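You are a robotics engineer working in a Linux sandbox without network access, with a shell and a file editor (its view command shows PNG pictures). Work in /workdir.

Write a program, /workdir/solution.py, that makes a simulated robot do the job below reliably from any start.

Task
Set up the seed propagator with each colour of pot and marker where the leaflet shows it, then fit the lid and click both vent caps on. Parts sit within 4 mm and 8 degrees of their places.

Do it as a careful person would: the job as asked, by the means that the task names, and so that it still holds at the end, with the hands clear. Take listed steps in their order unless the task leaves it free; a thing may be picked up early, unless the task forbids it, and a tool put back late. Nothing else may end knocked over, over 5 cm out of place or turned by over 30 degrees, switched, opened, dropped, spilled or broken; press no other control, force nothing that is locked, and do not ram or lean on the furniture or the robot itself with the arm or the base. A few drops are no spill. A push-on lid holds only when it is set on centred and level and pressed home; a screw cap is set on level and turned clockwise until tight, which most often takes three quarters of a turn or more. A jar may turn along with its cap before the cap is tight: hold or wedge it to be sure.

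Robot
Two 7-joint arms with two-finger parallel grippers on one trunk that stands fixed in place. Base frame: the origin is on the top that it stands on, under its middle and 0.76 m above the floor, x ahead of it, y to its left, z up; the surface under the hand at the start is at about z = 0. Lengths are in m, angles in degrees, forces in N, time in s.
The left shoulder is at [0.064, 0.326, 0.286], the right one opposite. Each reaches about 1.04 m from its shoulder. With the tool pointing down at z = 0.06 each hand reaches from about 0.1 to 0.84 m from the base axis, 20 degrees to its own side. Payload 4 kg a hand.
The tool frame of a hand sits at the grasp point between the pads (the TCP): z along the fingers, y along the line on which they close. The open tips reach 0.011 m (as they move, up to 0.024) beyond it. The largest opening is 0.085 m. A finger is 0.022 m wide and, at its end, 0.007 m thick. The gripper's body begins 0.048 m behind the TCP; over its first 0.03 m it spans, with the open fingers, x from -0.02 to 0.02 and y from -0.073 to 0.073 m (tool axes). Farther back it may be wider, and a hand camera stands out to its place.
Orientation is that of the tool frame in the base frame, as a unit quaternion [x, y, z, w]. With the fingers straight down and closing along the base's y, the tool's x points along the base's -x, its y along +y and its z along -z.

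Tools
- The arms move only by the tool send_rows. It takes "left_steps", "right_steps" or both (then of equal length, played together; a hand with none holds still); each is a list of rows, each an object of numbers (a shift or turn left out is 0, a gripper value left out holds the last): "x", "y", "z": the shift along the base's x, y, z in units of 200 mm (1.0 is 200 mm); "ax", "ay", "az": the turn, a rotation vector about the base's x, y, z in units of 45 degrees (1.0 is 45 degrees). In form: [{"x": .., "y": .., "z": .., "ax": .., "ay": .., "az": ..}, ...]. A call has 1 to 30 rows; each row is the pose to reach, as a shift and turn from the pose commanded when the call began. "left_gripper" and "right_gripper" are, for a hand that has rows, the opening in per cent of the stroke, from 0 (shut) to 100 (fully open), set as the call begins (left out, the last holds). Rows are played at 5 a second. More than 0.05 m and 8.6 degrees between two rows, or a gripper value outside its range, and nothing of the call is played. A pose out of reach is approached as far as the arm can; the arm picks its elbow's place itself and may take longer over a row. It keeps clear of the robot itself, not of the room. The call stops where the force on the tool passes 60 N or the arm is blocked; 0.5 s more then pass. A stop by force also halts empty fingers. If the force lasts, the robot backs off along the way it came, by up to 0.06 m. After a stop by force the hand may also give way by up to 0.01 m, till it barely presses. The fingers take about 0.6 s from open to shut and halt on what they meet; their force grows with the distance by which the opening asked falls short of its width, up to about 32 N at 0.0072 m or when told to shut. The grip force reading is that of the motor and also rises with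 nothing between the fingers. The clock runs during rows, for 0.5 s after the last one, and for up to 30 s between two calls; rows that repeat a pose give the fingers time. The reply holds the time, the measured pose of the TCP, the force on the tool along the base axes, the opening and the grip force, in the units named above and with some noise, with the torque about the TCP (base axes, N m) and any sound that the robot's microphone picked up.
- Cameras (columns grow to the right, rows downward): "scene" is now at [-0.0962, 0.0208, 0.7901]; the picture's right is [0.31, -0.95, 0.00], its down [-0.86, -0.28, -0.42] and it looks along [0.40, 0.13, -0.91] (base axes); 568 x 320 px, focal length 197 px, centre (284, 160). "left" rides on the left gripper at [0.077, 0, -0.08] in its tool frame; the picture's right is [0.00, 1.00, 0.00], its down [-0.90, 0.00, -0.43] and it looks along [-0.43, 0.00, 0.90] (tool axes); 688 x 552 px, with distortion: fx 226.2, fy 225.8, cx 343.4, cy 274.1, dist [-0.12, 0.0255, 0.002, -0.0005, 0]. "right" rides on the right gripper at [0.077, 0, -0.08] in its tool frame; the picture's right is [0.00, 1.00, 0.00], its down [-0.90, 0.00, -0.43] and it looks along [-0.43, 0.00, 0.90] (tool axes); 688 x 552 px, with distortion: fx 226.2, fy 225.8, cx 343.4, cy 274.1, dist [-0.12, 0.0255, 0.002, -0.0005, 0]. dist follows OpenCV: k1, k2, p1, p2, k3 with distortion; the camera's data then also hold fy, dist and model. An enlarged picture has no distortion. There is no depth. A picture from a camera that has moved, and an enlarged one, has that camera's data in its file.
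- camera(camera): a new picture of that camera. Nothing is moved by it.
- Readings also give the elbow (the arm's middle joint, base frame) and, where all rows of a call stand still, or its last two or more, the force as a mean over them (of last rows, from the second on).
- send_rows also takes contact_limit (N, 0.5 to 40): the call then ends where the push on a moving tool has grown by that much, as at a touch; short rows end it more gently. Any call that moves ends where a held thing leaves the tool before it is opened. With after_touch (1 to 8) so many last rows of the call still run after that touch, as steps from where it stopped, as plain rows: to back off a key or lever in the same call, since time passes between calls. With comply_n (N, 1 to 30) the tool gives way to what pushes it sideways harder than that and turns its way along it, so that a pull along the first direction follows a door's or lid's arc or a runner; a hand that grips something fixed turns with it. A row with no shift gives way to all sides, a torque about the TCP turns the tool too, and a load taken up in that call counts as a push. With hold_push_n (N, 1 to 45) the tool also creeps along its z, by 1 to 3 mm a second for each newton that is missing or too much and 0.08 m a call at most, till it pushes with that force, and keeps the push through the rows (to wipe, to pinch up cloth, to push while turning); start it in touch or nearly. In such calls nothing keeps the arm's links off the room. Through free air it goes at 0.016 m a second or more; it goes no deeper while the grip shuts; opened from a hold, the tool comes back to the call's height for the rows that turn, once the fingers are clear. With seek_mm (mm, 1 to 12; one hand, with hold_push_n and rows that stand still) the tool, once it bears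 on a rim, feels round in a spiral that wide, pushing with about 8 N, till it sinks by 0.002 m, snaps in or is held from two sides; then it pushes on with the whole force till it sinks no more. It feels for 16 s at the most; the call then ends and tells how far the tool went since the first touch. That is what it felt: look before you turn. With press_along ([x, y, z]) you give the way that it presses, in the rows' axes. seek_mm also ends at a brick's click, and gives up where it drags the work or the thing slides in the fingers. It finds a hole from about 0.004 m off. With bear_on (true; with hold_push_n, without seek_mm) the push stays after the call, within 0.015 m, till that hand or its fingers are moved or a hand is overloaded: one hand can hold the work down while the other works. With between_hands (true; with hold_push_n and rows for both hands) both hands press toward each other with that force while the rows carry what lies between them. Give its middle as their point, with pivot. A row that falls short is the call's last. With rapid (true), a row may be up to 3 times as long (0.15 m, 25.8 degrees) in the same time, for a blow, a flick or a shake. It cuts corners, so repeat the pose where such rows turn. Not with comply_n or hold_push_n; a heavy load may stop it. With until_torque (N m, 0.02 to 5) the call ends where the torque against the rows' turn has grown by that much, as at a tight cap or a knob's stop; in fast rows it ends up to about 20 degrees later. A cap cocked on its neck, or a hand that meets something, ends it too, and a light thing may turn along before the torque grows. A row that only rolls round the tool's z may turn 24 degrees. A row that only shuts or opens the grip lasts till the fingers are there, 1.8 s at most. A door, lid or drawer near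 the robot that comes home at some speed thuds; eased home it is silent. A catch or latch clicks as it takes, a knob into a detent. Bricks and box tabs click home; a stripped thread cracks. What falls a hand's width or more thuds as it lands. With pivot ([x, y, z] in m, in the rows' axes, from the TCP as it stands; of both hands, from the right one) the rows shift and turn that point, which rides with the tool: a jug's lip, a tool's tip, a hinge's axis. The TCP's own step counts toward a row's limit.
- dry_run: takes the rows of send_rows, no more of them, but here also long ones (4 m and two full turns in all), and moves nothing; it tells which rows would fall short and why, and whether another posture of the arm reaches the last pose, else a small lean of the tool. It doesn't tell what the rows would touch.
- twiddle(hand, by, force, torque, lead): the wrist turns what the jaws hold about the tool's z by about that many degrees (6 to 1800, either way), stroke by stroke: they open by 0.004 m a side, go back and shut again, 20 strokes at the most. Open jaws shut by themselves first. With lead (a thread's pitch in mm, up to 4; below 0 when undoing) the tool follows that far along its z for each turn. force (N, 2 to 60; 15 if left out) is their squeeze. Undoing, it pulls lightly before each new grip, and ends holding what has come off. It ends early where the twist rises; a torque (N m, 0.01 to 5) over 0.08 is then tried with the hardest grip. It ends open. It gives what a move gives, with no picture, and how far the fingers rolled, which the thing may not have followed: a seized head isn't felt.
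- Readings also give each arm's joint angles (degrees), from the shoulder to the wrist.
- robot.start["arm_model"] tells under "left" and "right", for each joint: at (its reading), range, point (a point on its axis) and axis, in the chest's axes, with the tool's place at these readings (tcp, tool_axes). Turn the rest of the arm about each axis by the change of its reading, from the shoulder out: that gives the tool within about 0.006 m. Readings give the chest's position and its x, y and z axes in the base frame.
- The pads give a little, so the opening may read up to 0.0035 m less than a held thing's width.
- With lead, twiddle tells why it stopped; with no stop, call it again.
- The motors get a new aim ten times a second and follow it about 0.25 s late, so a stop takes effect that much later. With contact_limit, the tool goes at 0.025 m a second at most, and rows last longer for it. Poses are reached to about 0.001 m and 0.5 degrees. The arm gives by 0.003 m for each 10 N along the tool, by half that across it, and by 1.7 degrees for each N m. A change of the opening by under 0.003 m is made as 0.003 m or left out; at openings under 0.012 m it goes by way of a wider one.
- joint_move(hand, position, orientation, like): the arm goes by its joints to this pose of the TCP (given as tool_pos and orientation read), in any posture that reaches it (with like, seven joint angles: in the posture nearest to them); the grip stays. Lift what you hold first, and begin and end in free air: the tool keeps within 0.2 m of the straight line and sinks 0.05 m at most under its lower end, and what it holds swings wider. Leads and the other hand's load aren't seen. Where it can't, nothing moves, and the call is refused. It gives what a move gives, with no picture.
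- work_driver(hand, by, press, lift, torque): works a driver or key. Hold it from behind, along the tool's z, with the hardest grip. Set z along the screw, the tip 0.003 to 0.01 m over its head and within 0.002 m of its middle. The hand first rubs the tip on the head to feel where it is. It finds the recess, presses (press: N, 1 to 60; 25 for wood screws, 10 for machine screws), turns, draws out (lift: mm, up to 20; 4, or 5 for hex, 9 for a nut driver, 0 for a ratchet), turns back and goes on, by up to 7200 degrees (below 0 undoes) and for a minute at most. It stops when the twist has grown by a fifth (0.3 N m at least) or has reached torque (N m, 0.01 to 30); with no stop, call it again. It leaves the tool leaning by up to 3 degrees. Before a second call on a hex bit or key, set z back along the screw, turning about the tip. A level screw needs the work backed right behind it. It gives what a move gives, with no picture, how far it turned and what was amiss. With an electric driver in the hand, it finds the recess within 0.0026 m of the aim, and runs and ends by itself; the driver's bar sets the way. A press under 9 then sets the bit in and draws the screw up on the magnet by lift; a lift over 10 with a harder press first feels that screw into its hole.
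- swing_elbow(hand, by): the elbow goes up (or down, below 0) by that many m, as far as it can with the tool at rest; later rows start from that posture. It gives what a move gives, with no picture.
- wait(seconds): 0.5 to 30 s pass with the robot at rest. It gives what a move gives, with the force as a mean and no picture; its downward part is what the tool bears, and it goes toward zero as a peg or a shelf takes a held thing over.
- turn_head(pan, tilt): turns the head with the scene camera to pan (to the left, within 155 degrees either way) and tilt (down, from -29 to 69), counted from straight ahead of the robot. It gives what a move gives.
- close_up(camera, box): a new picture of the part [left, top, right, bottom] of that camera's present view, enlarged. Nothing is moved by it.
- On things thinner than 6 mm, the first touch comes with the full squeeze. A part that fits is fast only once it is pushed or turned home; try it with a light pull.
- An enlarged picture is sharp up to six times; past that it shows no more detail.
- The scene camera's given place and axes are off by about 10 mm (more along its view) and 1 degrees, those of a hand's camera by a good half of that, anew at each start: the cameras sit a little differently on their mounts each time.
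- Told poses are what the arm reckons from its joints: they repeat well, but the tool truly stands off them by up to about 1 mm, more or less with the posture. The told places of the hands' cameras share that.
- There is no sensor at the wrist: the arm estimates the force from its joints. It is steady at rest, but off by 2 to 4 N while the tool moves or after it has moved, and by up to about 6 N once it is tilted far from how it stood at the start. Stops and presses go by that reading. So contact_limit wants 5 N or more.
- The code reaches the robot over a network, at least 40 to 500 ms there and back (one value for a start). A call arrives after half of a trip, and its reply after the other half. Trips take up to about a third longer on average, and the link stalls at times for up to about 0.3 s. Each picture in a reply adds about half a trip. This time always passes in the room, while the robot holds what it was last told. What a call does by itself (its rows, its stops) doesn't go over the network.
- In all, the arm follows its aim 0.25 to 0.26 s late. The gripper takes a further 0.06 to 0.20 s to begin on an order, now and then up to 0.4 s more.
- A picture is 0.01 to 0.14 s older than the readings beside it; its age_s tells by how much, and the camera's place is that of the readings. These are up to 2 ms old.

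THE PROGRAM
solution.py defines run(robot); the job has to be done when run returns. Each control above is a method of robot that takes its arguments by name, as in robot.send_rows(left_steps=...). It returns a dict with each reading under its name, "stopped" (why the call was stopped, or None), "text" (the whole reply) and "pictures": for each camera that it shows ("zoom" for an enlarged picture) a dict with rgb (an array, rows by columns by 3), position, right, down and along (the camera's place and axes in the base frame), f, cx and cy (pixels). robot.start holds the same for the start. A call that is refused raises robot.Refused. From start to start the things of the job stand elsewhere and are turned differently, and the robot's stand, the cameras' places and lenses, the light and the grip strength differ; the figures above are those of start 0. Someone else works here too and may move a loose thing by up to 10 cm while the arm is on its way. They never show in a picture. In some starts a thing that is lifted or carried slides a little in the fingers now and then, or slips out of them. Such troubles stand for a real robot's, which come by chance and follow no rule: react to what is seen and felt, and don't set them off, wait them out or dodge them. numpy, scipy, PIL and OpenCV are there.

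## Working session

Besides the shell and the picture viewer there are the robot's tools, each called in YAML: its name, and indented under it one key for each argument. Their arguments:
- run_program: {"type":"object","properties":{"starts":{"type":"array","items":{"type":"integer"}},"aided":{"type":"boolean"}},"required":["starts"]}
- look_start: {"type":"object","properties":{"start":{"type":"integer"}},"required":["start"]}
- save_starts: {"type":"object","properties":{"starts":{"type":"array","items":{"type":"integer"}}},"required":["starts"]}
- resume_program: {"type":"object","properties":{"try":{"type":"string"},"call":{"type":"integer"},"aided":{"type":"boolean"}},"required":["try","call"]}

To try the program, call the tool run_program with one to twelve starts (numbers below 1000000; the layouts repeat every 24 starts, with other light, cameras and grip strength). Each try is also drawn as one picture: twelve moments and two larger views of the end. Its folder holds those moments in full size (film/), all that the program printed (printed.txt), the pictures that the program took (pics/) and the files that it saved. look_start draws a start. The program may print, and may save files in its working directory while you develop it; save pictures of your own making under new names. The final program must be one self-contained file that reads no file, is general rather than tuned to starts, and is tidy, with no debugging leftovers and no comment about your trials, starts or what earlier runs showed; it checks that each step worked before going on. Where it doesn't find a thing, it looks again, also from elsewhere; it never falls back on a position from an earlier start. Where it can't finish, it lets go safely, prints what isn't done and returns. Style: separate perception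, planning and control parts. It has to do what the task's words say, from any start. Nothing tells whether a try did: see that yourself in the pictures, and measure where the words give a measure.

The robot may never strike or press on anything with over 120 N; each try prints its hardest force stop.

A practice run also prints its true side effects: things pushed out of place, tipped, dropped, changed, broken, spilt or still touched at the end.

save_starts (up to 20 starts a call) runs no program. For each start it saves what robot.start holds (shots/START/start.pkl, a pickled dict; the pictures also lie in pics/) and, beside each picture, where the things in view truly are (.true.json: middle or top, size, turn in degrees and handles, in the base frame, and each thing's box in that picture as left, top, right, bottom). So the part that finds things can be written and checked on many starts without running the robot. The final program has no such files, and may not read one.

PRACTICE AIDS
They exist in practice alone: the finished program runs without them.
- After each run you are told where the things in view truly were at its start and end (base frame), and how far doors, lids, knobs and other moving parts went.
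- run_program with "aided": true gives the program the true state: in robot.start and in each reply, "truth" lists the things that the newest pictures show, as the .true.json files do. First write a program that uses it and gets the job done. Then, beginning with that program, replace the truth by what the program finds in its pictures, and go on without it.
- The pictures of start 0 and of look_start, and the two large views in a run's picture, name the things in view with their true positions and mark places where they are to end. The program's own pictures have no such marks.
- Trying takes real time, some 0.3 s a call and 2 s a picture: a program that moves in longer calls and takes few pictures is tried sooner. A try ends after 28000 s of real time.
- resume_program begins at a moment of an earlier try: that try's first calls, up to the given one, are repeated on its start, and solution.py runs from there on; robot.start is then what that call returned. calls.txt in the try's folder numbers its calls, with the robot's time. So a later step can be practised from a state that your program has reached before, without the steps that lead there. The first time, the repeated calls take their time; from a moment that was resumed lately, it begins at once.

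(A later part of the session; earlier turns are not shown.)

View /tmp/a.png

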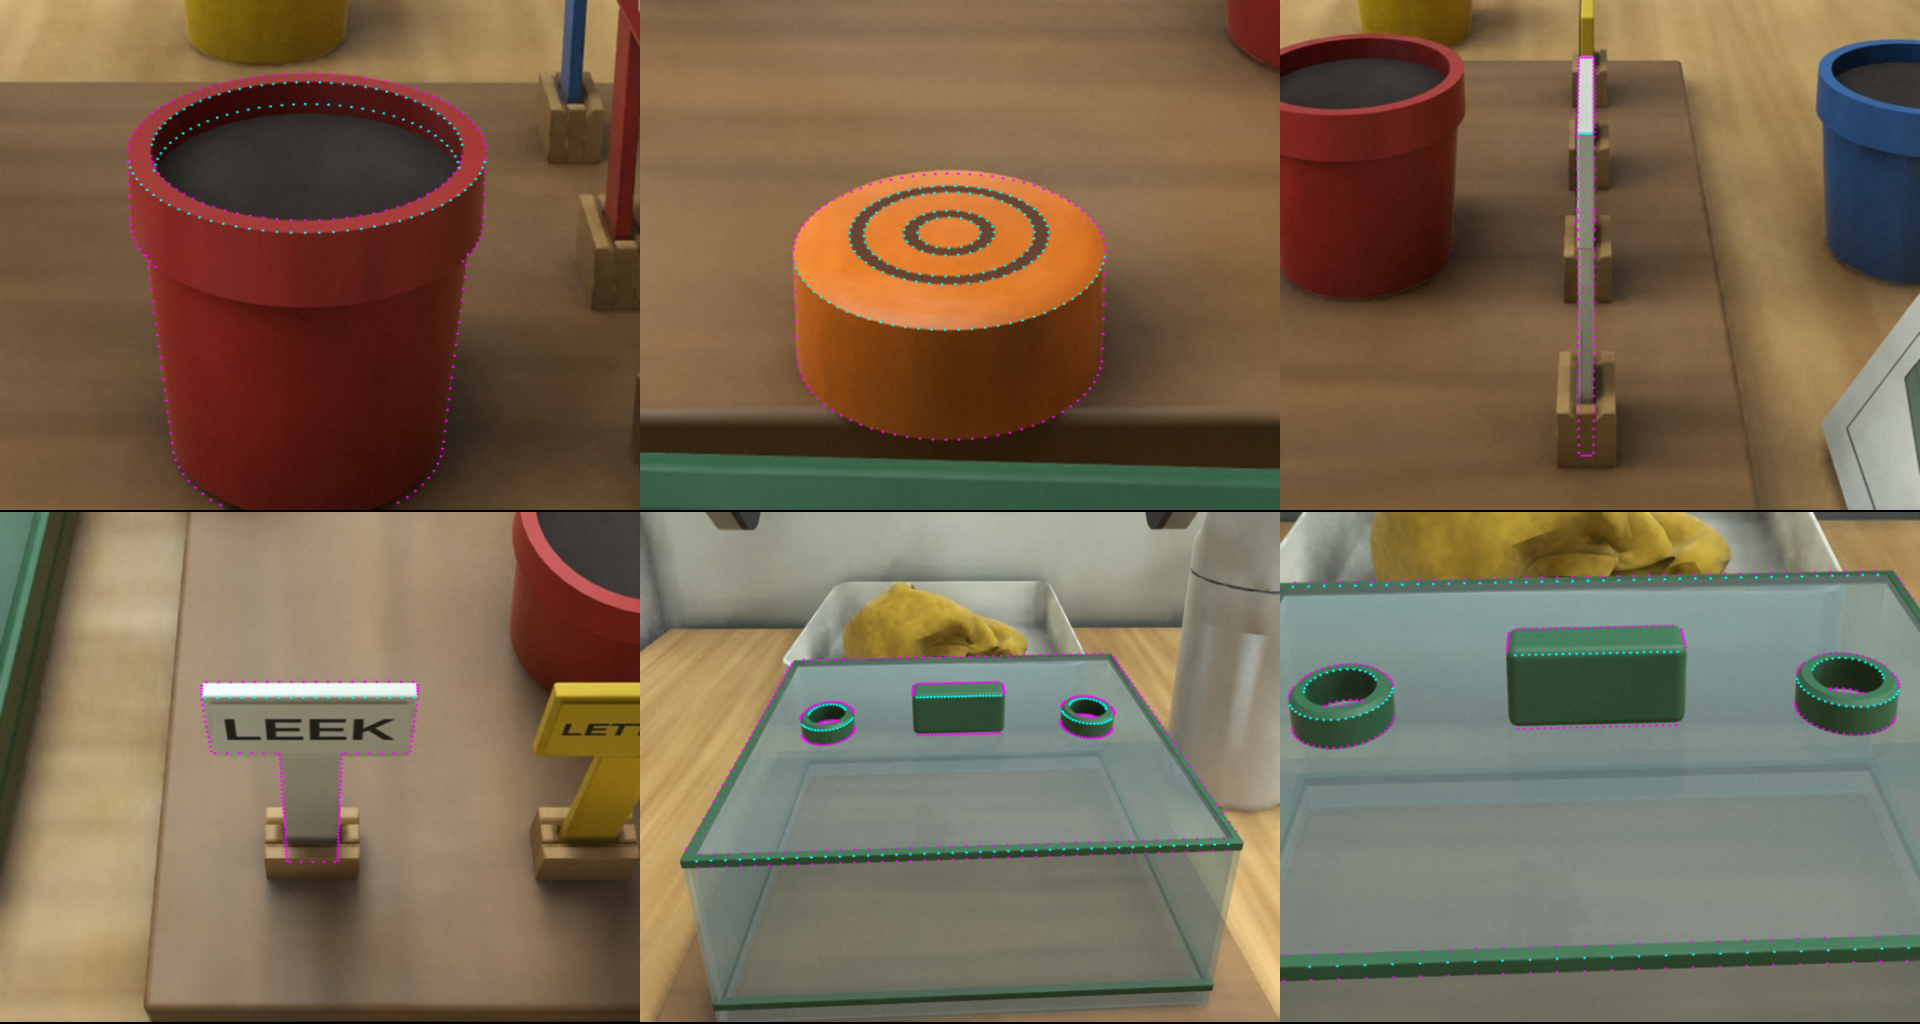

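```bash
cd /workdir; ls; wc -l src/* dev/*.py
```

```text
dev
pics
runs
shots
solution.py
src
start0
  174 src/a_geometry.py
   91 src/b_shapes.py
  214 src/d_vision.py
    7 dev/build.py
   43 dev/bundle.py
   16 dev/layouts.py
   88 dev/lib0.py
   11 dev/m2.py
   39 dev/m3.py
   30 dev/measure_base.py
   16 dev/sheet.py
  479 dev/sol.py
   10 dev/viz.py
 1218 total
```

```bash
cd /workdir; cat src/a_geometry.py src/b_shapes.py
```

```text
"""Sets up a seed propagator as its leaflet shows: pots, markers, lid, vent caps.

Parts of this file: geometry, models of the things, perception, planning, control, the job.
Lengths are in metres. Poses are 4 x 4 matrices in the robot's base frame.
"""
import itertools

import cv2
import numpy as np
from scipy.optimize import least_squares
from scipy.spatial.transform import Rotation

# ======================================================================================
# Geometry
# ======================================================================================

MM = 0.001
DEG = np.pi / 180
X, Y, Z = np.eye(3)


class Trouble(Exception):
    """A step could not be done, or did not have its effect."""


def unit(v):
    v = np.asarray(v, float)
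    return v / np.maximum(np.linalg.norm(v, axis=-1, keepdims=True), 1e-12)


def dots(a, b):
    return np.sum(a * b, axis=-1)


def angle_between(a, b):
    return np.arccos(np.clip(dots(unit(a), unit(b)), -1, 1))


def pose(rot=None, pos=(0, 0, 0)):
    out = np.eye(4)
    if rot is not None:
        out[:3, :3] = rot
    out[:3, 3] = pos
    return out


def shift(x=0.0, y=0.0, z=0.0):
    return pose(None, (x, y, z))


def turn(axis, angle):
    return pose(Rotation.from_rotvec(np.multiply(axis, angle)).as_matrix())


def inverse(frame):
    return pose(frame[:3, :3].T, -frame[:3, :3].T @ frame[:3, 3])


def move(frame, points):
    return np.asarray(points) @ frame[:3, :3].T + frame[:3, 3]


def from_twist(twist):
    """The pose made of a shift (first three numbers) and a rotation vector (last three)."""
    return pose(Rotation.from_rotvec(twist[3:]).as_matrix(), twist[:3])


def to_twist(frame):
    return np.r_[frame[:3, 3], Rotation.from_matrix(frame[:3, :3]).as_rotvec()]


def aligning(a, b):
    """The smallest turn that takes direction a to direction b."""
    axis = np.cross(unit(a), unit(b))
    if np.linalg.norm(axis) < 1e-9:
        axis = np.cross(a, X if abs(unit(a)[0]) < 0.9 else Y)
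    return turn(unit(axis), angle_between(a, b))


def turned_about(frame, rotation, point):
    return shift(*point) @ rotation @ shift(*-np.asarray(point)) @ frame


def tilt_of(frame):
    return angle_between(frame[:3, 2], Z)


def yaw_of(frame):
    return np.arctan2(frame[1, 0], frame[0, 0])


def levelled(frame, height):
    return shift(frame[0, 3], frame[1, 3], height) @ turn(Z, yaw_of(frame))


def stiffness(shifts, turns):
    """The information matrix of a pose that is known to so many metres and radians."""
    return np.diag(1 / np.r_[np.broadcast_to(shifts, 3), np.broadcast_to(turns, 3)] ** 2)


class Block:
    """A box with faces along the axes of the thing that it belongs to."""

    def __init__(self, low, high):
        self.middle = np.add(low, high) / 2
        self.half = np.abs(np.subtract(high, low)) / 2

    def distance(self, points):
        out = np.abs(points - self.middle) - self.half
        return np.linalg.norm(np.maximum(out, 0), axis=-1) + np.minimum(out.max(axis=-1), 0)

    def cuts(self, starts, spans, shrink):
        """Which of the segments pass through the box, made smaller by shrink."""
        half = np.maximum(self.half - shrink, 1e-4)
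        spans = np.where(np.abs(spans) < 1e-12, 1e-12, spans)
        a, b = (self.middle - half - starts) / spans, (self.middle + half - starts) / spans
        return np.maximum(np.minimum(a, b).max(axis=-1), 0) < np.minimum(np.maximum(a, b).min(axis=-1), 1)

    def corners(self):
        return self.middle + self.half * np.array(list(itertools.product((-1, 1), repeat=3)))


class Tube:
    """A cylinder along z, hollow if it has a bore."""

    def __init__(self, radius, low, high, bore=0.0, at=(0.0, 0.0)):
        self.middle = np.array([at[0], at[1], (low + high) / 2])
        self.radius, self.bore, self.half = radius, bore, (high - low) / 2

    def distance(self, points):
        rel = points - self.middle
        side, end = np.hypot(rel[..., 0], rel[..., 1]) - self.radius, np.abs(rel[..., 2]) - self.half
        return np.hypot(np.maximum(side, 0), np.maximum(end, 0)) + np.minimum(np.maximum(side, end), 0)

    def cuts(self, starts, spans, shrink):
        """Which of the segments pass through the wall, made smaller by shrink."""
        rel, half = starts - self.middle, max(self.half - shrink, 1e-4)
        rise = np.where(np.abs(spans[:, 2]) < 1e-12, 1e-12, spans[:, 2])
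        a, b = (-half - rel[:, 2]) / rise, (half - rel[:, 2]) / rise
        square = np.maximum(dots(spans[:, :2], spans[:, :2]), 1e-12)
        nearest = -dots(rel[:, :2], spans[:, :2]) / square
        miss = dots(rel[:, :2], rel[:, :2]) - nearest ** 2 * square
        chord = np.sqrt(np.maximum((self.radius - shrink) ** 2 - miss, 0) / square)
        enter = np.maximum(np.maximum(np.minimum(a, b), nearest - chord), 0)
        leave = np.minimum(np.minimum(np.maximum(a, b), nearest + chord), 1)
        widest = miss + square * np.maximum((enter - nearest) ** 2, (leave - nearest) ** 2)
        return (enter < leave) & ((self.bore == 0) | (widest > (self.bore + shrink) ** 2))

    def corners(self):
        angles = np.linspace(0, 2 * np.pi, 20, endpoint=False)
        ring = self.radius * np.c_[np.cos(angles), np.sin(angles), 0 * angles]
        return self.middle + np.r_[ring - self.half * Z, ring + self.half * Z]


class Body:
    """Solids at a pose: something that hides things or is in the way."""

    def __init__(self, name, frame, solids):
        self.name, self.frame, self.solids = name, frame, solids

    def distance(self, points):
        local = move(inverse(self.frame), points)
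        return np.min([solid.distance(local) for solid in self.solids], axis=0)

    def cuts(self, starts, ends, shrink=0.0):
        back = inverse(self.frame)
        starts, ends = np.broadcast_arrays(move(back, starts), move(back, ends))
        return np.any([solid.cuts(starts, ends - starts, shrink) for solid in self.solids], axis=0)


def rod(name, start, end, radius):
    """A round body from one point to another, and its radius beyond both."""
    length = np.linalg.norm(np.subtract(end, start))
    return Body(name, shift(*start) @ aligning(Z, np.subtract(end, start)), [Tube(radius, -radius, length + radius)])


# ======================================================================================
# Models of the things
# ======================================================================================

DARK = 0.3      # brightness of soil and print, as a share of the plastic's
STEP = 2 * MM   # spacing of the points along an edge


def edge(points, along, first, second, convex=True, bare=False):
    """Points on an edge between two faces, each (normal, way into the face, width, tone).

    A bare edge stands against another colour even where its own thing lies behind it.
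    """
    count = len(points)
    fields = dict(point=points, along=np.broadcast_to(along, (count, 3)),
                  convex=np.full(count, convex), bare=np.full(count, bare))
    for index, key in enumerate(("normal", "inward", "width", "tone")):
        size = (count, 3) if index < 2 else (count,)
        fields[key] = np.stack([np.broadcast_to(face[index], size) for face in (first, second)], axis=1)
    return fields


def sweep(profile, stations, tones=None, bare=()):
    """The edges made by a profile of (outward, up) points that runs with the solid on its left."""
    profile = np.asarray(profile, float)
    runs = np.diff(profile, axis=0)
    tones = tones or [1.0] * len(runs)
    edges = []
    for index in range(1, len(runs)):
        origins, outward = stations(profile[index, 0])
        faces = []
        for side, sign in ((index - 1, -1), (index, 1)):
            out, up = unit(runs[side])
            faces.append((up * outward - out * Z, sign * (out * outward + up * Z), np.hypot(*runs[side]), tones[side]))
        convex = runs[index - 1, 0] * runs[index, 1] > runs[index - 1, 1] * runs[index, 0]
        edges.append(edge(origins + profile[index, 1] * Z, np.cross(Z, outward), *faces, convex, index in bare))
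    return edges


def circle(at=(0.0, 0.0), step=STEP):
    def stations(radius):
        angles = np.linspace(0, 2 * np.pi, max(12, int(2 * np.pi * radius / step)), endpoint=False)
        outward = np.c_[np.cos(angles), np.sin(angles), 0 * angles]
        return radius * outward + (at[0], at[1], 0), outward
    return stations


def rectangle(half_x, half_y, at=(0.0, 0.0), step=3 * STEP, corner=7 * MM):
    def stations(offset):
        origins, outward = [], []
        for way, far, wide in ((X, half_x, half_y), (-X, half_x, half_y), (Y, half_y, half_x), (-Y, half_y, half_x)):
            spots = np.linspace(corner - wide, wide - corner, max(2, int(2 * wide / step)))
            origins.append((far + offset) * way + spots[:, None] * np.cross(Z, way) + (at[0], at[1], 0))
            outward.append(np.tile(way, (len(spots), 1)))
        return np.concatenate(origins), np.concatenate(outward)
    return stations


def plate(outline, half, step=STEP, corner=0.7 * MM):
    """The edges of a plate that is 2 * half thick along y, with an anticlockwise outline in x and z."""
    corners = np.array([(x, 0, z) for x, z in outline])
    runs = np.roll(corners, -1, axis=0) - corners
    lengths, ways = np.linalg.norm(runs, axis=1), unit(runs)
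    normals = np.cross(Y, ways)
    edges = []
    for index, start in enumerate(corners):
        spots = np.linspace(corner, lengths[index] - corner, max(2, int(lengths[index] / step)))[:, None]
        for side in (Y, -Y):
            edges.append(edge(start + spots * ways[index] + half * side, ways[index],
                              (side, -normals[index], 0.01, 1.0), (normals[index], -side, 2 * half, 1.0)))
        spots = np.linspace(corner - half, half - corner, max(4, int(2 * half / step)))[:, None]
        edges.append(edge(start + spots * Y, Y, (normals[index - 1], -ways[index - 1], lengths[index - 1], 1.0),
                          (normals[index], ways[index], lengths[index], 1.0), ways[index] @ normals[index - 1] < 0))
    return edges


class Shape:
    """What a kind of thing looks like and how much room it takes.

    solids are its coloured parts, hull is all of it, cones are round walls as (radius, z, radius, z),
    discs are dark faces as (radius, z), and rests are the poses in which it can lie on a level top.
    """

    def __init__(self, edges, solids, hull=None, cones=(), discs=(), rests=()):
        self.edges = {key: np.concatenate([part[key] for part in edges]) for key in edges[0]}
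        self.solids, self.hull, self.cones, self.discs, self.rests = solids, hull or solids, cones, discs, rests
        self.corners = np.concatenate([solid.corners() for solid in self.hull])
        self.middle = (self.corners.min(axis=0) + self.corners.max(axis=0)) / 2
        self.reach = np.linalg.norm(self.corners - self.middle, axis=1).max()
```

```bash
cd /workdir; cat src/d_vision.py; cat dev/build.py dev/viz.py dev/lib0.py
```

```text
# ======================================================================================
# Perception: pictures, and fitting models to them
# ======================================================================================

def ramp(values, zero, one):
    return np.clip((values - zero) / (one - zero), 0, 1)


def band(values, *limits):
    return ramp(values, limits[0], limits[1]) * ramp(values, limits[3], limits[2])


def likeness(colour, hue, sat, value):
    """How much each pixel looks like the named colour, from 0 to 1. Values are shares of the bench's."""
    lit = ramp(value, 0.06, 0.14)
    if colour == "red":
        return band(hue, -30, -20, 11, 17) * ramp(sat, 0.25, 0.38) * lit
    if colour == "orange":
        return band(hue, 13, 18, 28, 33) * ramp(sat + 0.25 * np.clip(value - 0.8, 0, 0.6), 0.62, 0.74) * lit
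    if colour == "yellow":
        return band(hue, 31, 37, 58, 68) * ramp(sat + 0.02 * np.clip(hue - 40, -5, 8), 0.62, 0.76) * lit
    if colour == "green":
        return band(hue, 75, 105, 170, 185) * ramp(sat, 0.13, 0.24) * lit
    if colour == "blue":
        return band(hue, 195, 205, 235, 255) * ramp(sat, 0.22, 0.36) * lit
    if colour == "white":
        return ramp(sat, 0.33, 0.2) * ramp(value, 0.45, 0.62)
    if colour == "soil":
        return ramp(sat, 0.36, 0.24) * ramp(value, 0.72, 0.55)
    if colour == "board":
        return band(hue, 8, 14, 29, 33) * band(sat, 0.15, 0.22, 0.62, 0.7) * ramp(value, 1.05, 0.85)
    return band(hue, 12, 20, 46, 54) * ramp(sat, 0.2, 0.3) * lit


class Picture:
    """A picture without distortion, with the pose of its camera and what stood in its view."""

    def __init__(self, data, hand=None, mount=None, screens=()):
        self.hand, self.screens = hand, list(screens)
        self.told = pose(Rotation.from_matrix(np.array([data["right"], data["down"], data["along"]]).T).as_matrix(),
                         data["position"])
        self.frame = self.told if mount is None else self.told @ mount
        self.focal, self.centre = data["f"], np.array([data["cx"], data["cy"]])
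        rgb = np.ascontiguousarray(data["rgb"][:, :, :3])
        self.inside = np.ones(rgb.shape[:2], bool)
        if data.get("dist") is not None:
            rgb = self._straighten(rgb, data)
        self.size = np.array(rgb.shape[1::-1])
        self.rgb = cv2.GaussianBlur(rgb.astype(np.float32) / 255, (0, 0), 0.7)
        self._likeness = {}

    def _straighten(self, rgb, data):
        lens = np.array([[self.focal, 0, data["cx"]], [0, data.get("fy", self.focal), data["cy"]], [0, 0, 1]])
        border = np.array([56, 40])
        self.centre = self.centre + border
        ideal = np.array([[self.focal, 0, self.centre[0]], [0, self.focal, self.centre[1]], [0, 0, 1]])
        size = tuple(int(n) for n in rgb.shape[1::-1] + 2 * border)
        cols, rows = cv2.initUndistortRectifyMap(lens, np.asarray(data["dist"], float), None, ideal, size, cv2.CV_32FC1)
        self.inside = (cols > 1) & (cols < rgb.shape[1] - 2) & (rows > 1) & (rows < rgb.shape[0] - 2)
        return cv2.remap(rgb, cols, rows, cv2.INTER_CUBIC, borderMode=cv2.BORDER_REPLICATE)

    @property
    def eye(self):
        return self.frame[:3, 3]

    def colour(self, name):
        if name not in self._likeness:
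            hue, sat, value = cv2.split(cv2.cvtColor(self.rgb, cv2.COLOR_RGB2HSV))
            hue = (hue + 60) % 360 - 60
            wood = (hue > 20) & (hue < 45) & (sat > 0.28) & (sat < 0.62)
            level = np.percentile(value[wood], 70) if wood.mean() > 0.03 else 0.6
            self._likeness[name] = likeness(name, hue, sat, value / level).astype(np.float32)
        return self._likeness[name]

    def project(self, points):
        local = move(inverse(self.frame), points)
        return self.focal * local[..., :2] / np.maximum(local[..., 2:], 1e-4) + self.centre

    def onto(self, pixels, height):
        """Where the rays through these pixels meet a level plane."""
        flat = (np.asarray(pixels, float) - self.centre) / self.focal
        rays = np.concatenate([flat, np.ones_like(flat[..., :1])], axis=-1) @ self.frame[:3, :3].T
        return self.eye + rays * ((height - self.eye[2]) / np.minimum(rays[..., 2:], -0.02))

    def shows(self, points, screens=(), border=3):
        """Which of these points are in the picture and not hidden."""
        pixels = self.project(points)
        seen = np.all((pixels > border) & (pixels < self.size - 1 - border), axis=-1)
        seen[seen] = self.inside[pixels[seen, 1].astype(int), pixels[seen, 0].astype(int)]
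        for body in self.screens + list(screens):
            if seen.any():
                seen[seen] = ~body.cuts(points[seen], self.eye, shrink=-0.8 * MM)
        return seen

    def sample(self, image, pixels):
        pixels = np.asarray(pixels, np.float32)
        return cv2.remap(image, pixels[..., 0], pixels[..., 1], cv2.INTER_LINEAR, borderMode=cv2.BORDER_REPLICATE)


def cone_outline(cone, eye):
    """Points, directions and inward ways of the two lines along which a round wall turns out of sight."""
    low_radius, low, high_radius, high = cone
    flare = (high_radius - low_radius) / (high - low)
    cosine = (low_radius + flare * (eye[2] - low)) / max(np.hypot(eye[0], eye[1]), 1e-6)
    if abs(cosine) >= 0.95:
        return
    heights = np.linspace(low + MM, high - MM, max(2, int((high - low) / STEP)))[:, None]
    for sign in (-1, 1):
        angle = np.arctan2(eye[1], eye[0]) + sign * np.arccos(cosine)
        outward = np.array([np.cos(angle), np.sin(angle), 0])
        points = (low_radius + flare * (heights - low)) * outward + heights * Z
        yield points, np.tile(unit(Z + flare * outward), (len(points), 1)), np.tile(-outward, (len(points), 1))


def contour(shape, frame, picture, screens):
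    """The edge points that the picture should show.

    Returns the points, their directions, the way to their coloured or brighter side, and whether each is an
    outline (the thing against something else) rather than a crease (one of its faces against a darker one).
    """
    edges, eye = shape.edges, move(inverse(frame), picture.eye)
    distance = np.linalg.norm(eye - edges["point"], axis=1)
    facing = dots(edges["normal"], unit(eye - edges["point"])[:, None])
    bright = edges["tone"] * (0.55 + 0.45 * np.clip(1.2 * edges["normal"] @ frame[2, :3], -0.5, 1))
    breadth = edges["width"] * facing * picture.focal / distance[:, None]
    crease = (breadth.min(axis=1) > 2) & (bright.min(axis=1) < 0.8 * bright.max(axis=1))
    outline = edges["convex"] & (facing.min(axis=1) < 0) & (facing.max(axis=1) > 0)
    side = np.where(crease, bright.argmax(axis=1), facing.argmax(axis=1))
    keep = crease | outline
    parts = [(edges["point"][keep], edges["along"][keep], edges["inward"][keep, side[keep]],
              outline[keep], edges["bare"][keep])]
    for cone in shape.cones:
        for points, along, inward in cone_outline(cone, eye):
            parts.append((points, along, inward, np.ones(len(points), bool), np.zeros(len(points), bool)))
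    points, along, inward, outline, bare = (np.concatenate(column) for column in zip(*parts))
    own = Body("own", np.eye(4), shape.solids)
    keep = ~own.cuts(points, eye, shrink=0.3 * MM)
    keep &= ~outline | bare | ~own.cuts(points, points + 0.2 * unit(points - eye), shrink=0.3 * MM)
    keep[keep] = picture.shows(move(frame, points[keep]), screens)
    return points[keep], along[keep], inward[keep], outline[keep]


def match(outlined, colour, frame, picture, reach):
    """Looks across each edge point for the picture's edge, as far as reach.

    Returns how each point's pixel moves with a twist of the thing, how far off the edge was found (pixels),
    how clear it was (0 to 1), and the size of a pixel at the thing.
    """
    points, along, inward, outline = outlined
    pixels = picture.project(move(frame, points))
    ahead = unit(picture.project(move(frame, points + 1e-4 * along)) - pixels)
    across = np.c_[ahead[:, 1], -ahead[:, 0]]
    across *= np.where(dots(across, picture.project(move(frame, points + 1e-4 * inward)) - pixels) > 0, -1, 1)[:, None]
    to_camera = inverse(picture.frame) @ frame
    local = move(to_camera, points)
    pixel = np.median(np.abs(local[:, 2])) / picture.focal
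    span = np.clip(reach / pixel, 2.0, 45.0)
    steps = np.arange(-int(span) - 4, int(span) + 5)
    lines = pixels[:, None] + steps[:, None] * across[:, None]
    rgb = np.mean([picture.sample(picture.rgb, lines + side * ahead[:, None]) for side in (-1, 0, 1)], axis=0)
    own = picture.sample(picture.colour(colour), lines)
    change = (rgb[:, 3:-1] - rgb[:, 1:-3]) / (rgb[:, 2:-2].mean(axis=2, keepdims=True) + 0.1)
    slope = np.where(outline[:, None], np.linalg.norm(change, axis=2) / 1.7, np.maximum(-change.mean(axis=2), 0))
    before = np.maximum(own[:, :-4], own[:, 1:-3])
    gate = np.where(outline[:, None], np.clip(1.5 * (before - own[:, 4:]), 0, 1), 0.3 + 0.7 * before)
    peak = (slope[:, 1:-1] >= slope[:, :-2]) & (slope[:, 1:-1] > slope[:, 2:])
    clear = np.tanh(slope / 0.08)[:, 1:-1] * gate[:, 1:-1] * peak
    steps = steps[3:-3]
    best = np.argmax(clear * (0.3 + slope[:, 1:-1]) * np.exp(-(steps / span) ** 2), axis=1)
    rows = np.arange(len(best))
    left, top, right = (slope[rows, best + index] for index in range(3))
    offset = steps[best] + np.clip(0.5 * (left - right) / np.minimum(left - 2 * top + right, -1e-6), -0.5, 0.5)
    pull = np.c_[across, -dots(across, local[:, :2]) / local[:, 2]] * picture.focal / local[:, 2:] @ to_camera[:3, :3]
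    return np.c_[pull, np.cross(points, pull)], offset, clear[rows, best], pixel


class Fit:
    """A thing's pose as found in pictures: quality is the share of its edges that were seen where they belong."""

    def __init__(self, frame, quality=0.0, count=0, information=None):
        self.frame, self.quality, self.count = frame, quality, count
        self.information = np.zeros((6, 6)) if information is None else information


LOOSE = stiffness(0.03, 0.6)


def fit(shape, colour, frame, pictures, screens=(), prior=LOOSE, reach=6 * MM, expected=None):
    """Moves a model from the given pose until its edges lie on those of the pictures.

    prior tells how firmly the pose is held to the expected one (by default the given one).
    """
    expected = frame if expected is None else expected
    reaches = [reach * 0.6 ** index for index in range(8) if reach * 0.6 ** index > 0.9 * MM] + [0.8 * MM] * 2
    for index, reach in enumerate(reaches):
        if index % 2 == 0:
            outlines = [(picture, contour(shape, frame, picture, screens)) for picture in pictures]
        found = [match(outlined, colour, frame, picture, reach) for picture, outlined in outlines if len(outlined[0]) > 5]
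        if not found:
            return Fit(frame)
        pull, offset, clear = (np.concatenate([part[column] for part in found]) for column in range(3))
        pixel = np.concatenate([np.full(len(part[1]), part[3]) for part in found])
        trust = clear * np.concatenate([np.full(len(part[1]), min(1.0, 60 / len(part[1]))) for part in found])
        spread = np.maximum(0.4 * reach / pixel, 0.7)
        drift, twist = to_twist(inverse(expected) @ frame), np.zeros(6)
        for _ in range(4):
            weight = trust / (1 + ((offset - pull @ twist) / spread) ** 2) ** 2 / spread ** 2
            information = pull.T @ (weight[:, None] * pull)
            twist = np.linalg.solve(information + prior, pull.T @ (weight * offset) - prior @ drift)
        frame = frame @ from_twist(twist)
    good = (clear > 0.3) & (np.abs(offset - pull @ twist) < np.maximum(0.45 * MM / pixel, 1.0))
    return Fit(frame, good.mean(), len(good), information)
import glob,sys
parts=[open(f).read() for f in sorted(glob.glob('/workdir/src/*.py'))]
code=''.join(parts)
open('/workdir/dev/sol.py','w').write(code)
if len(sys.argv)>1:
    extra=''.join('\n'+open(f).read() for f in sys.argv[1:] if f!='final')
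    open('/workdir/solution.py','w').write(code+extra)
import cv2,numpy as np
import sol
def overlay(pic,items,scale=1,screens=()):
    im=(pic.rgb[:,:,::-1]*255).astype(np.uint8).copy()
    im=cv2.resize(im,None,fx=scale,fy=scale,interpolation=cv2.INTER_CUBIC)
    for shape,frame in items:
        P,_,_,o=sol.contour(shape,frame,pic,screens)
        for (u,v),k in zip(pic.project(sol.move(frame,P)),o):
            cv2.circle(im,(int(((u+.5)*scale-.5)*16),int(((v+.5)*scale-.5)*16)),12,(255,0,255) if k else (255,255,0),-1,cv2.LINE_AA,4)
    return cv2.rotate(im,cv2.ROTATE_180) if pic.hand!='scene' else im
import numpy as np, pickle, time
from scipy.spatial.transform import Rotation as Rot
DOWN=np.array([[-1.,0,0],[0,1,0],[0,0,-1]])
def Rz(a): return Rot.from_euler('z',a,degrees=True).as_matrix()
def Ry(a): return Rot.from_euler('y',a,degrees=True).as_matrix()
def Rx(a): return Rot.from_euler('x',a,degrees=True).as_matrix()
class Arm:
    def __init__(s,robot,hand):
        s.r=robot;s.h=hand
        s.p=np.array(robot.start[hand+'_tool_pos'],float)
        s.R=Rot.from_quat(robot.start[hand+'_orientation']).as_matrix()
    def go(s,p=None,R=None,grip=None,step=0.04,astep=8,hold=1,**kw):
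        p=s.p if p is None else np.array(p,float); R=s.R if R is None else R
        d=p-s.p; rv=Rot.from_matrix(R@s.R.T).as_rotvec(degrees=True)
        n=max(1,int(np.ceil(max(np.linalg.norm(d)/step,np.linalg.norm(rv)/astep))))
        if n+hold>30:
            s.go(s.p+d/2,Rot.from_rotvec(rv/2,degrees=True).as_matrix()@s.R,grip,step,astep,0,**kw)
            return s.go(p,R,grip,step,astep,hold,**kw)
        rows=[]
        for i in list(range(1,n+1))+[n]*hold:
            f=i/n
            rows.append(dict(zip(['x','y','z','ax','ay','az'],[float(v) for v in list(d*f/0.2)+list(rv*f/45)])))
        a={s.h+'_steps':rows}
        if grip is not None: a[s.h+'_gripper']=grip
        r=s.r.send_rows(**a,**kw)
        if r['stopped']:
            s.p=np.array(r[s.h+'_tool_pos']);s.R=Rot.from_quat(r[s.h+'_orientation']).as_matrix()
        else: s.p=p;s.R=R
        print(s.h,'go',np.round(p,4),'->',r[s.h+'_tool_pos'],r['stopped'],'F',r[s.h+'_ft_force'],'w',r[s.h+'_grip_width'],r[s.h+'_finger_force'],'J',r[s.h+'_joint angles'],list(r.get('pictures',{})),r['clock'])
        return r
def rodr(a,t):
    K=np.array([[0,-a[2],a[1]],[a[2],0,-a[0]],[-a[1],a[0],0]])
    return np.eye(3)+np.sin(t)*K+(1-np.cos(t))*K@K
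class Kin:
    def __init__(s,robot,hand):
        m=robot.start['arm_model'][hand]; s.m=m; s.c=np.array(robot.start['chest position']); s.sg=-1 if hand=='left' else 1
        s.lim=np.array(m['range'])
    def fk(s,q):
        m=s.m;R=np.eye(3);t=s.c.copy();pts=[];axs=[]
        for i in range(7):
            a=np.array(m['axis'][i]);a=a/np.linalg.norm(a);p=np.array(m['point'][i])
            pts.append(R@p+t);axs.append(R@a)
            Ri=rodr(a,np.radians(q[i]-m['at'][i]))
            t=R@(p-Ri@p)+t;R=R@Ri
        return R@np.array(m['tcp'])+t,R@np.array(m['tool_axes']).T,np.array(pts),np.array(axs)
    def ik(s,p,R):
        p=np.array(p);w=p-0.3095*R[:,2]-(s.c+np.array(s.m['point'][0]))
        az=np.degrees(np.arctan2(w[1],w[0]))
        best=None
        for j7 in(-120,0,120):
            q=np.array([s.sg*az,25,0,100,0,55,j7],float)
            for _ in range(60):
                t,Rr,P,A=s.fk(q)
                e=np.r_[p-t,Rot.from_matrix(R@Rr.T).as_rotvec()]
                J=np.vstack([np.cross(A,t-P).T,A.T]);J[:,2]=0
                dq=np.degrees(J.T@np.linalg.solve(J@J.T+1e-5*np.eye(6),e))
                q+=dq*min(1,15/max(1e-9,np.abs(dq).max()))
                if np.abs(e).max()<1e-6:break
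            q=(q+180)%360-180
            if np.abs(e).max()<1e-4 and (q>s.lim[:,0]).all() and (q<s.lim[:,1]).all(): return q
        print('no ik',p,np.round(q))
def jm(A,K,p,R):
    q=K.ik(p,R)
    if q is None: return None
    try:
        r=A.r.joint_move(hand=A.h,position=[float(v) for v in p],orientation=[float(v) for v in Rot.from_matrix(R).as_quat()],like=[float(v) for v in q])
    except A.r.Refused as e:
        print('REFUSED',A.h,p,np.round(q),e); return None
    h=A.h
    if r['stopped']: print(h,'jm',np.round(p,4),np.round(q,1),'->',r[h+'_tool_pos'],r['stopped'],'F',r[h+'_ft_force'],'J',r[h+'_joint angles'],r['clock'], 'aerr',np.round(Rot.from_matrix(Rot.from_quat(r[h+'_orientation']).as_matrix()@R.T).as_rotvec(degrees=True),2))
    if r['stopped']:
        A.p=np.array(r[h+'_tool_pos']);A.R=Rot.from_quat(r[h+'_orientation']).as_matrix()
    else: A.p=np.array(p,float);A.R=R
    return r
import cv2
def proj(pic,P):
    d=np.array(P)-pic['position'];X=np.stack([d@pic['right'],d@pic['down'],d@pic['along']],-1)
    K=np.array([[pic['f'],0,pic['cx']],[0,pic.get('fy',pic['f']),pic['cy']],[0,0,1]])
    return cv2.projectPoints(X.reshape(-1,3),np.zeros(3),np.zeros(3),K,np.array(pic['dist']))[0][:,0]
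CAMP=np.array([0.077,0,-0.08]);CAMR=np.array([[0,1,0],[-0.9034,0,-0.4289],[-0.4289,0,0.9034]]).T
def zoom(robot,A,K,target,yaw,tilt,dist,half,off=20,move=True):
    R=Rz(yaw)@Ry(-tilt)@DOWN
    ray=R@CAMR@np.array([0,-np.sin(np.radians(off)),np.cos(np.radians(off))])
    p=np.array(target)-dist*ray-R@CAMP
    if move and jm(A,K,p,R) is None: return None
    u,v=343.4,274.1-226*np.tan(np.radians(off))*(1-0.12*np.tan(np.radians(off))**2)
    h=half/dist*226
    return robot.close_up(camera=A.h,box=[int(max(0,u-h*1.25)),int(max(0,v-h)),int(min(688,u+h*1.25)),int(v+h)])
```

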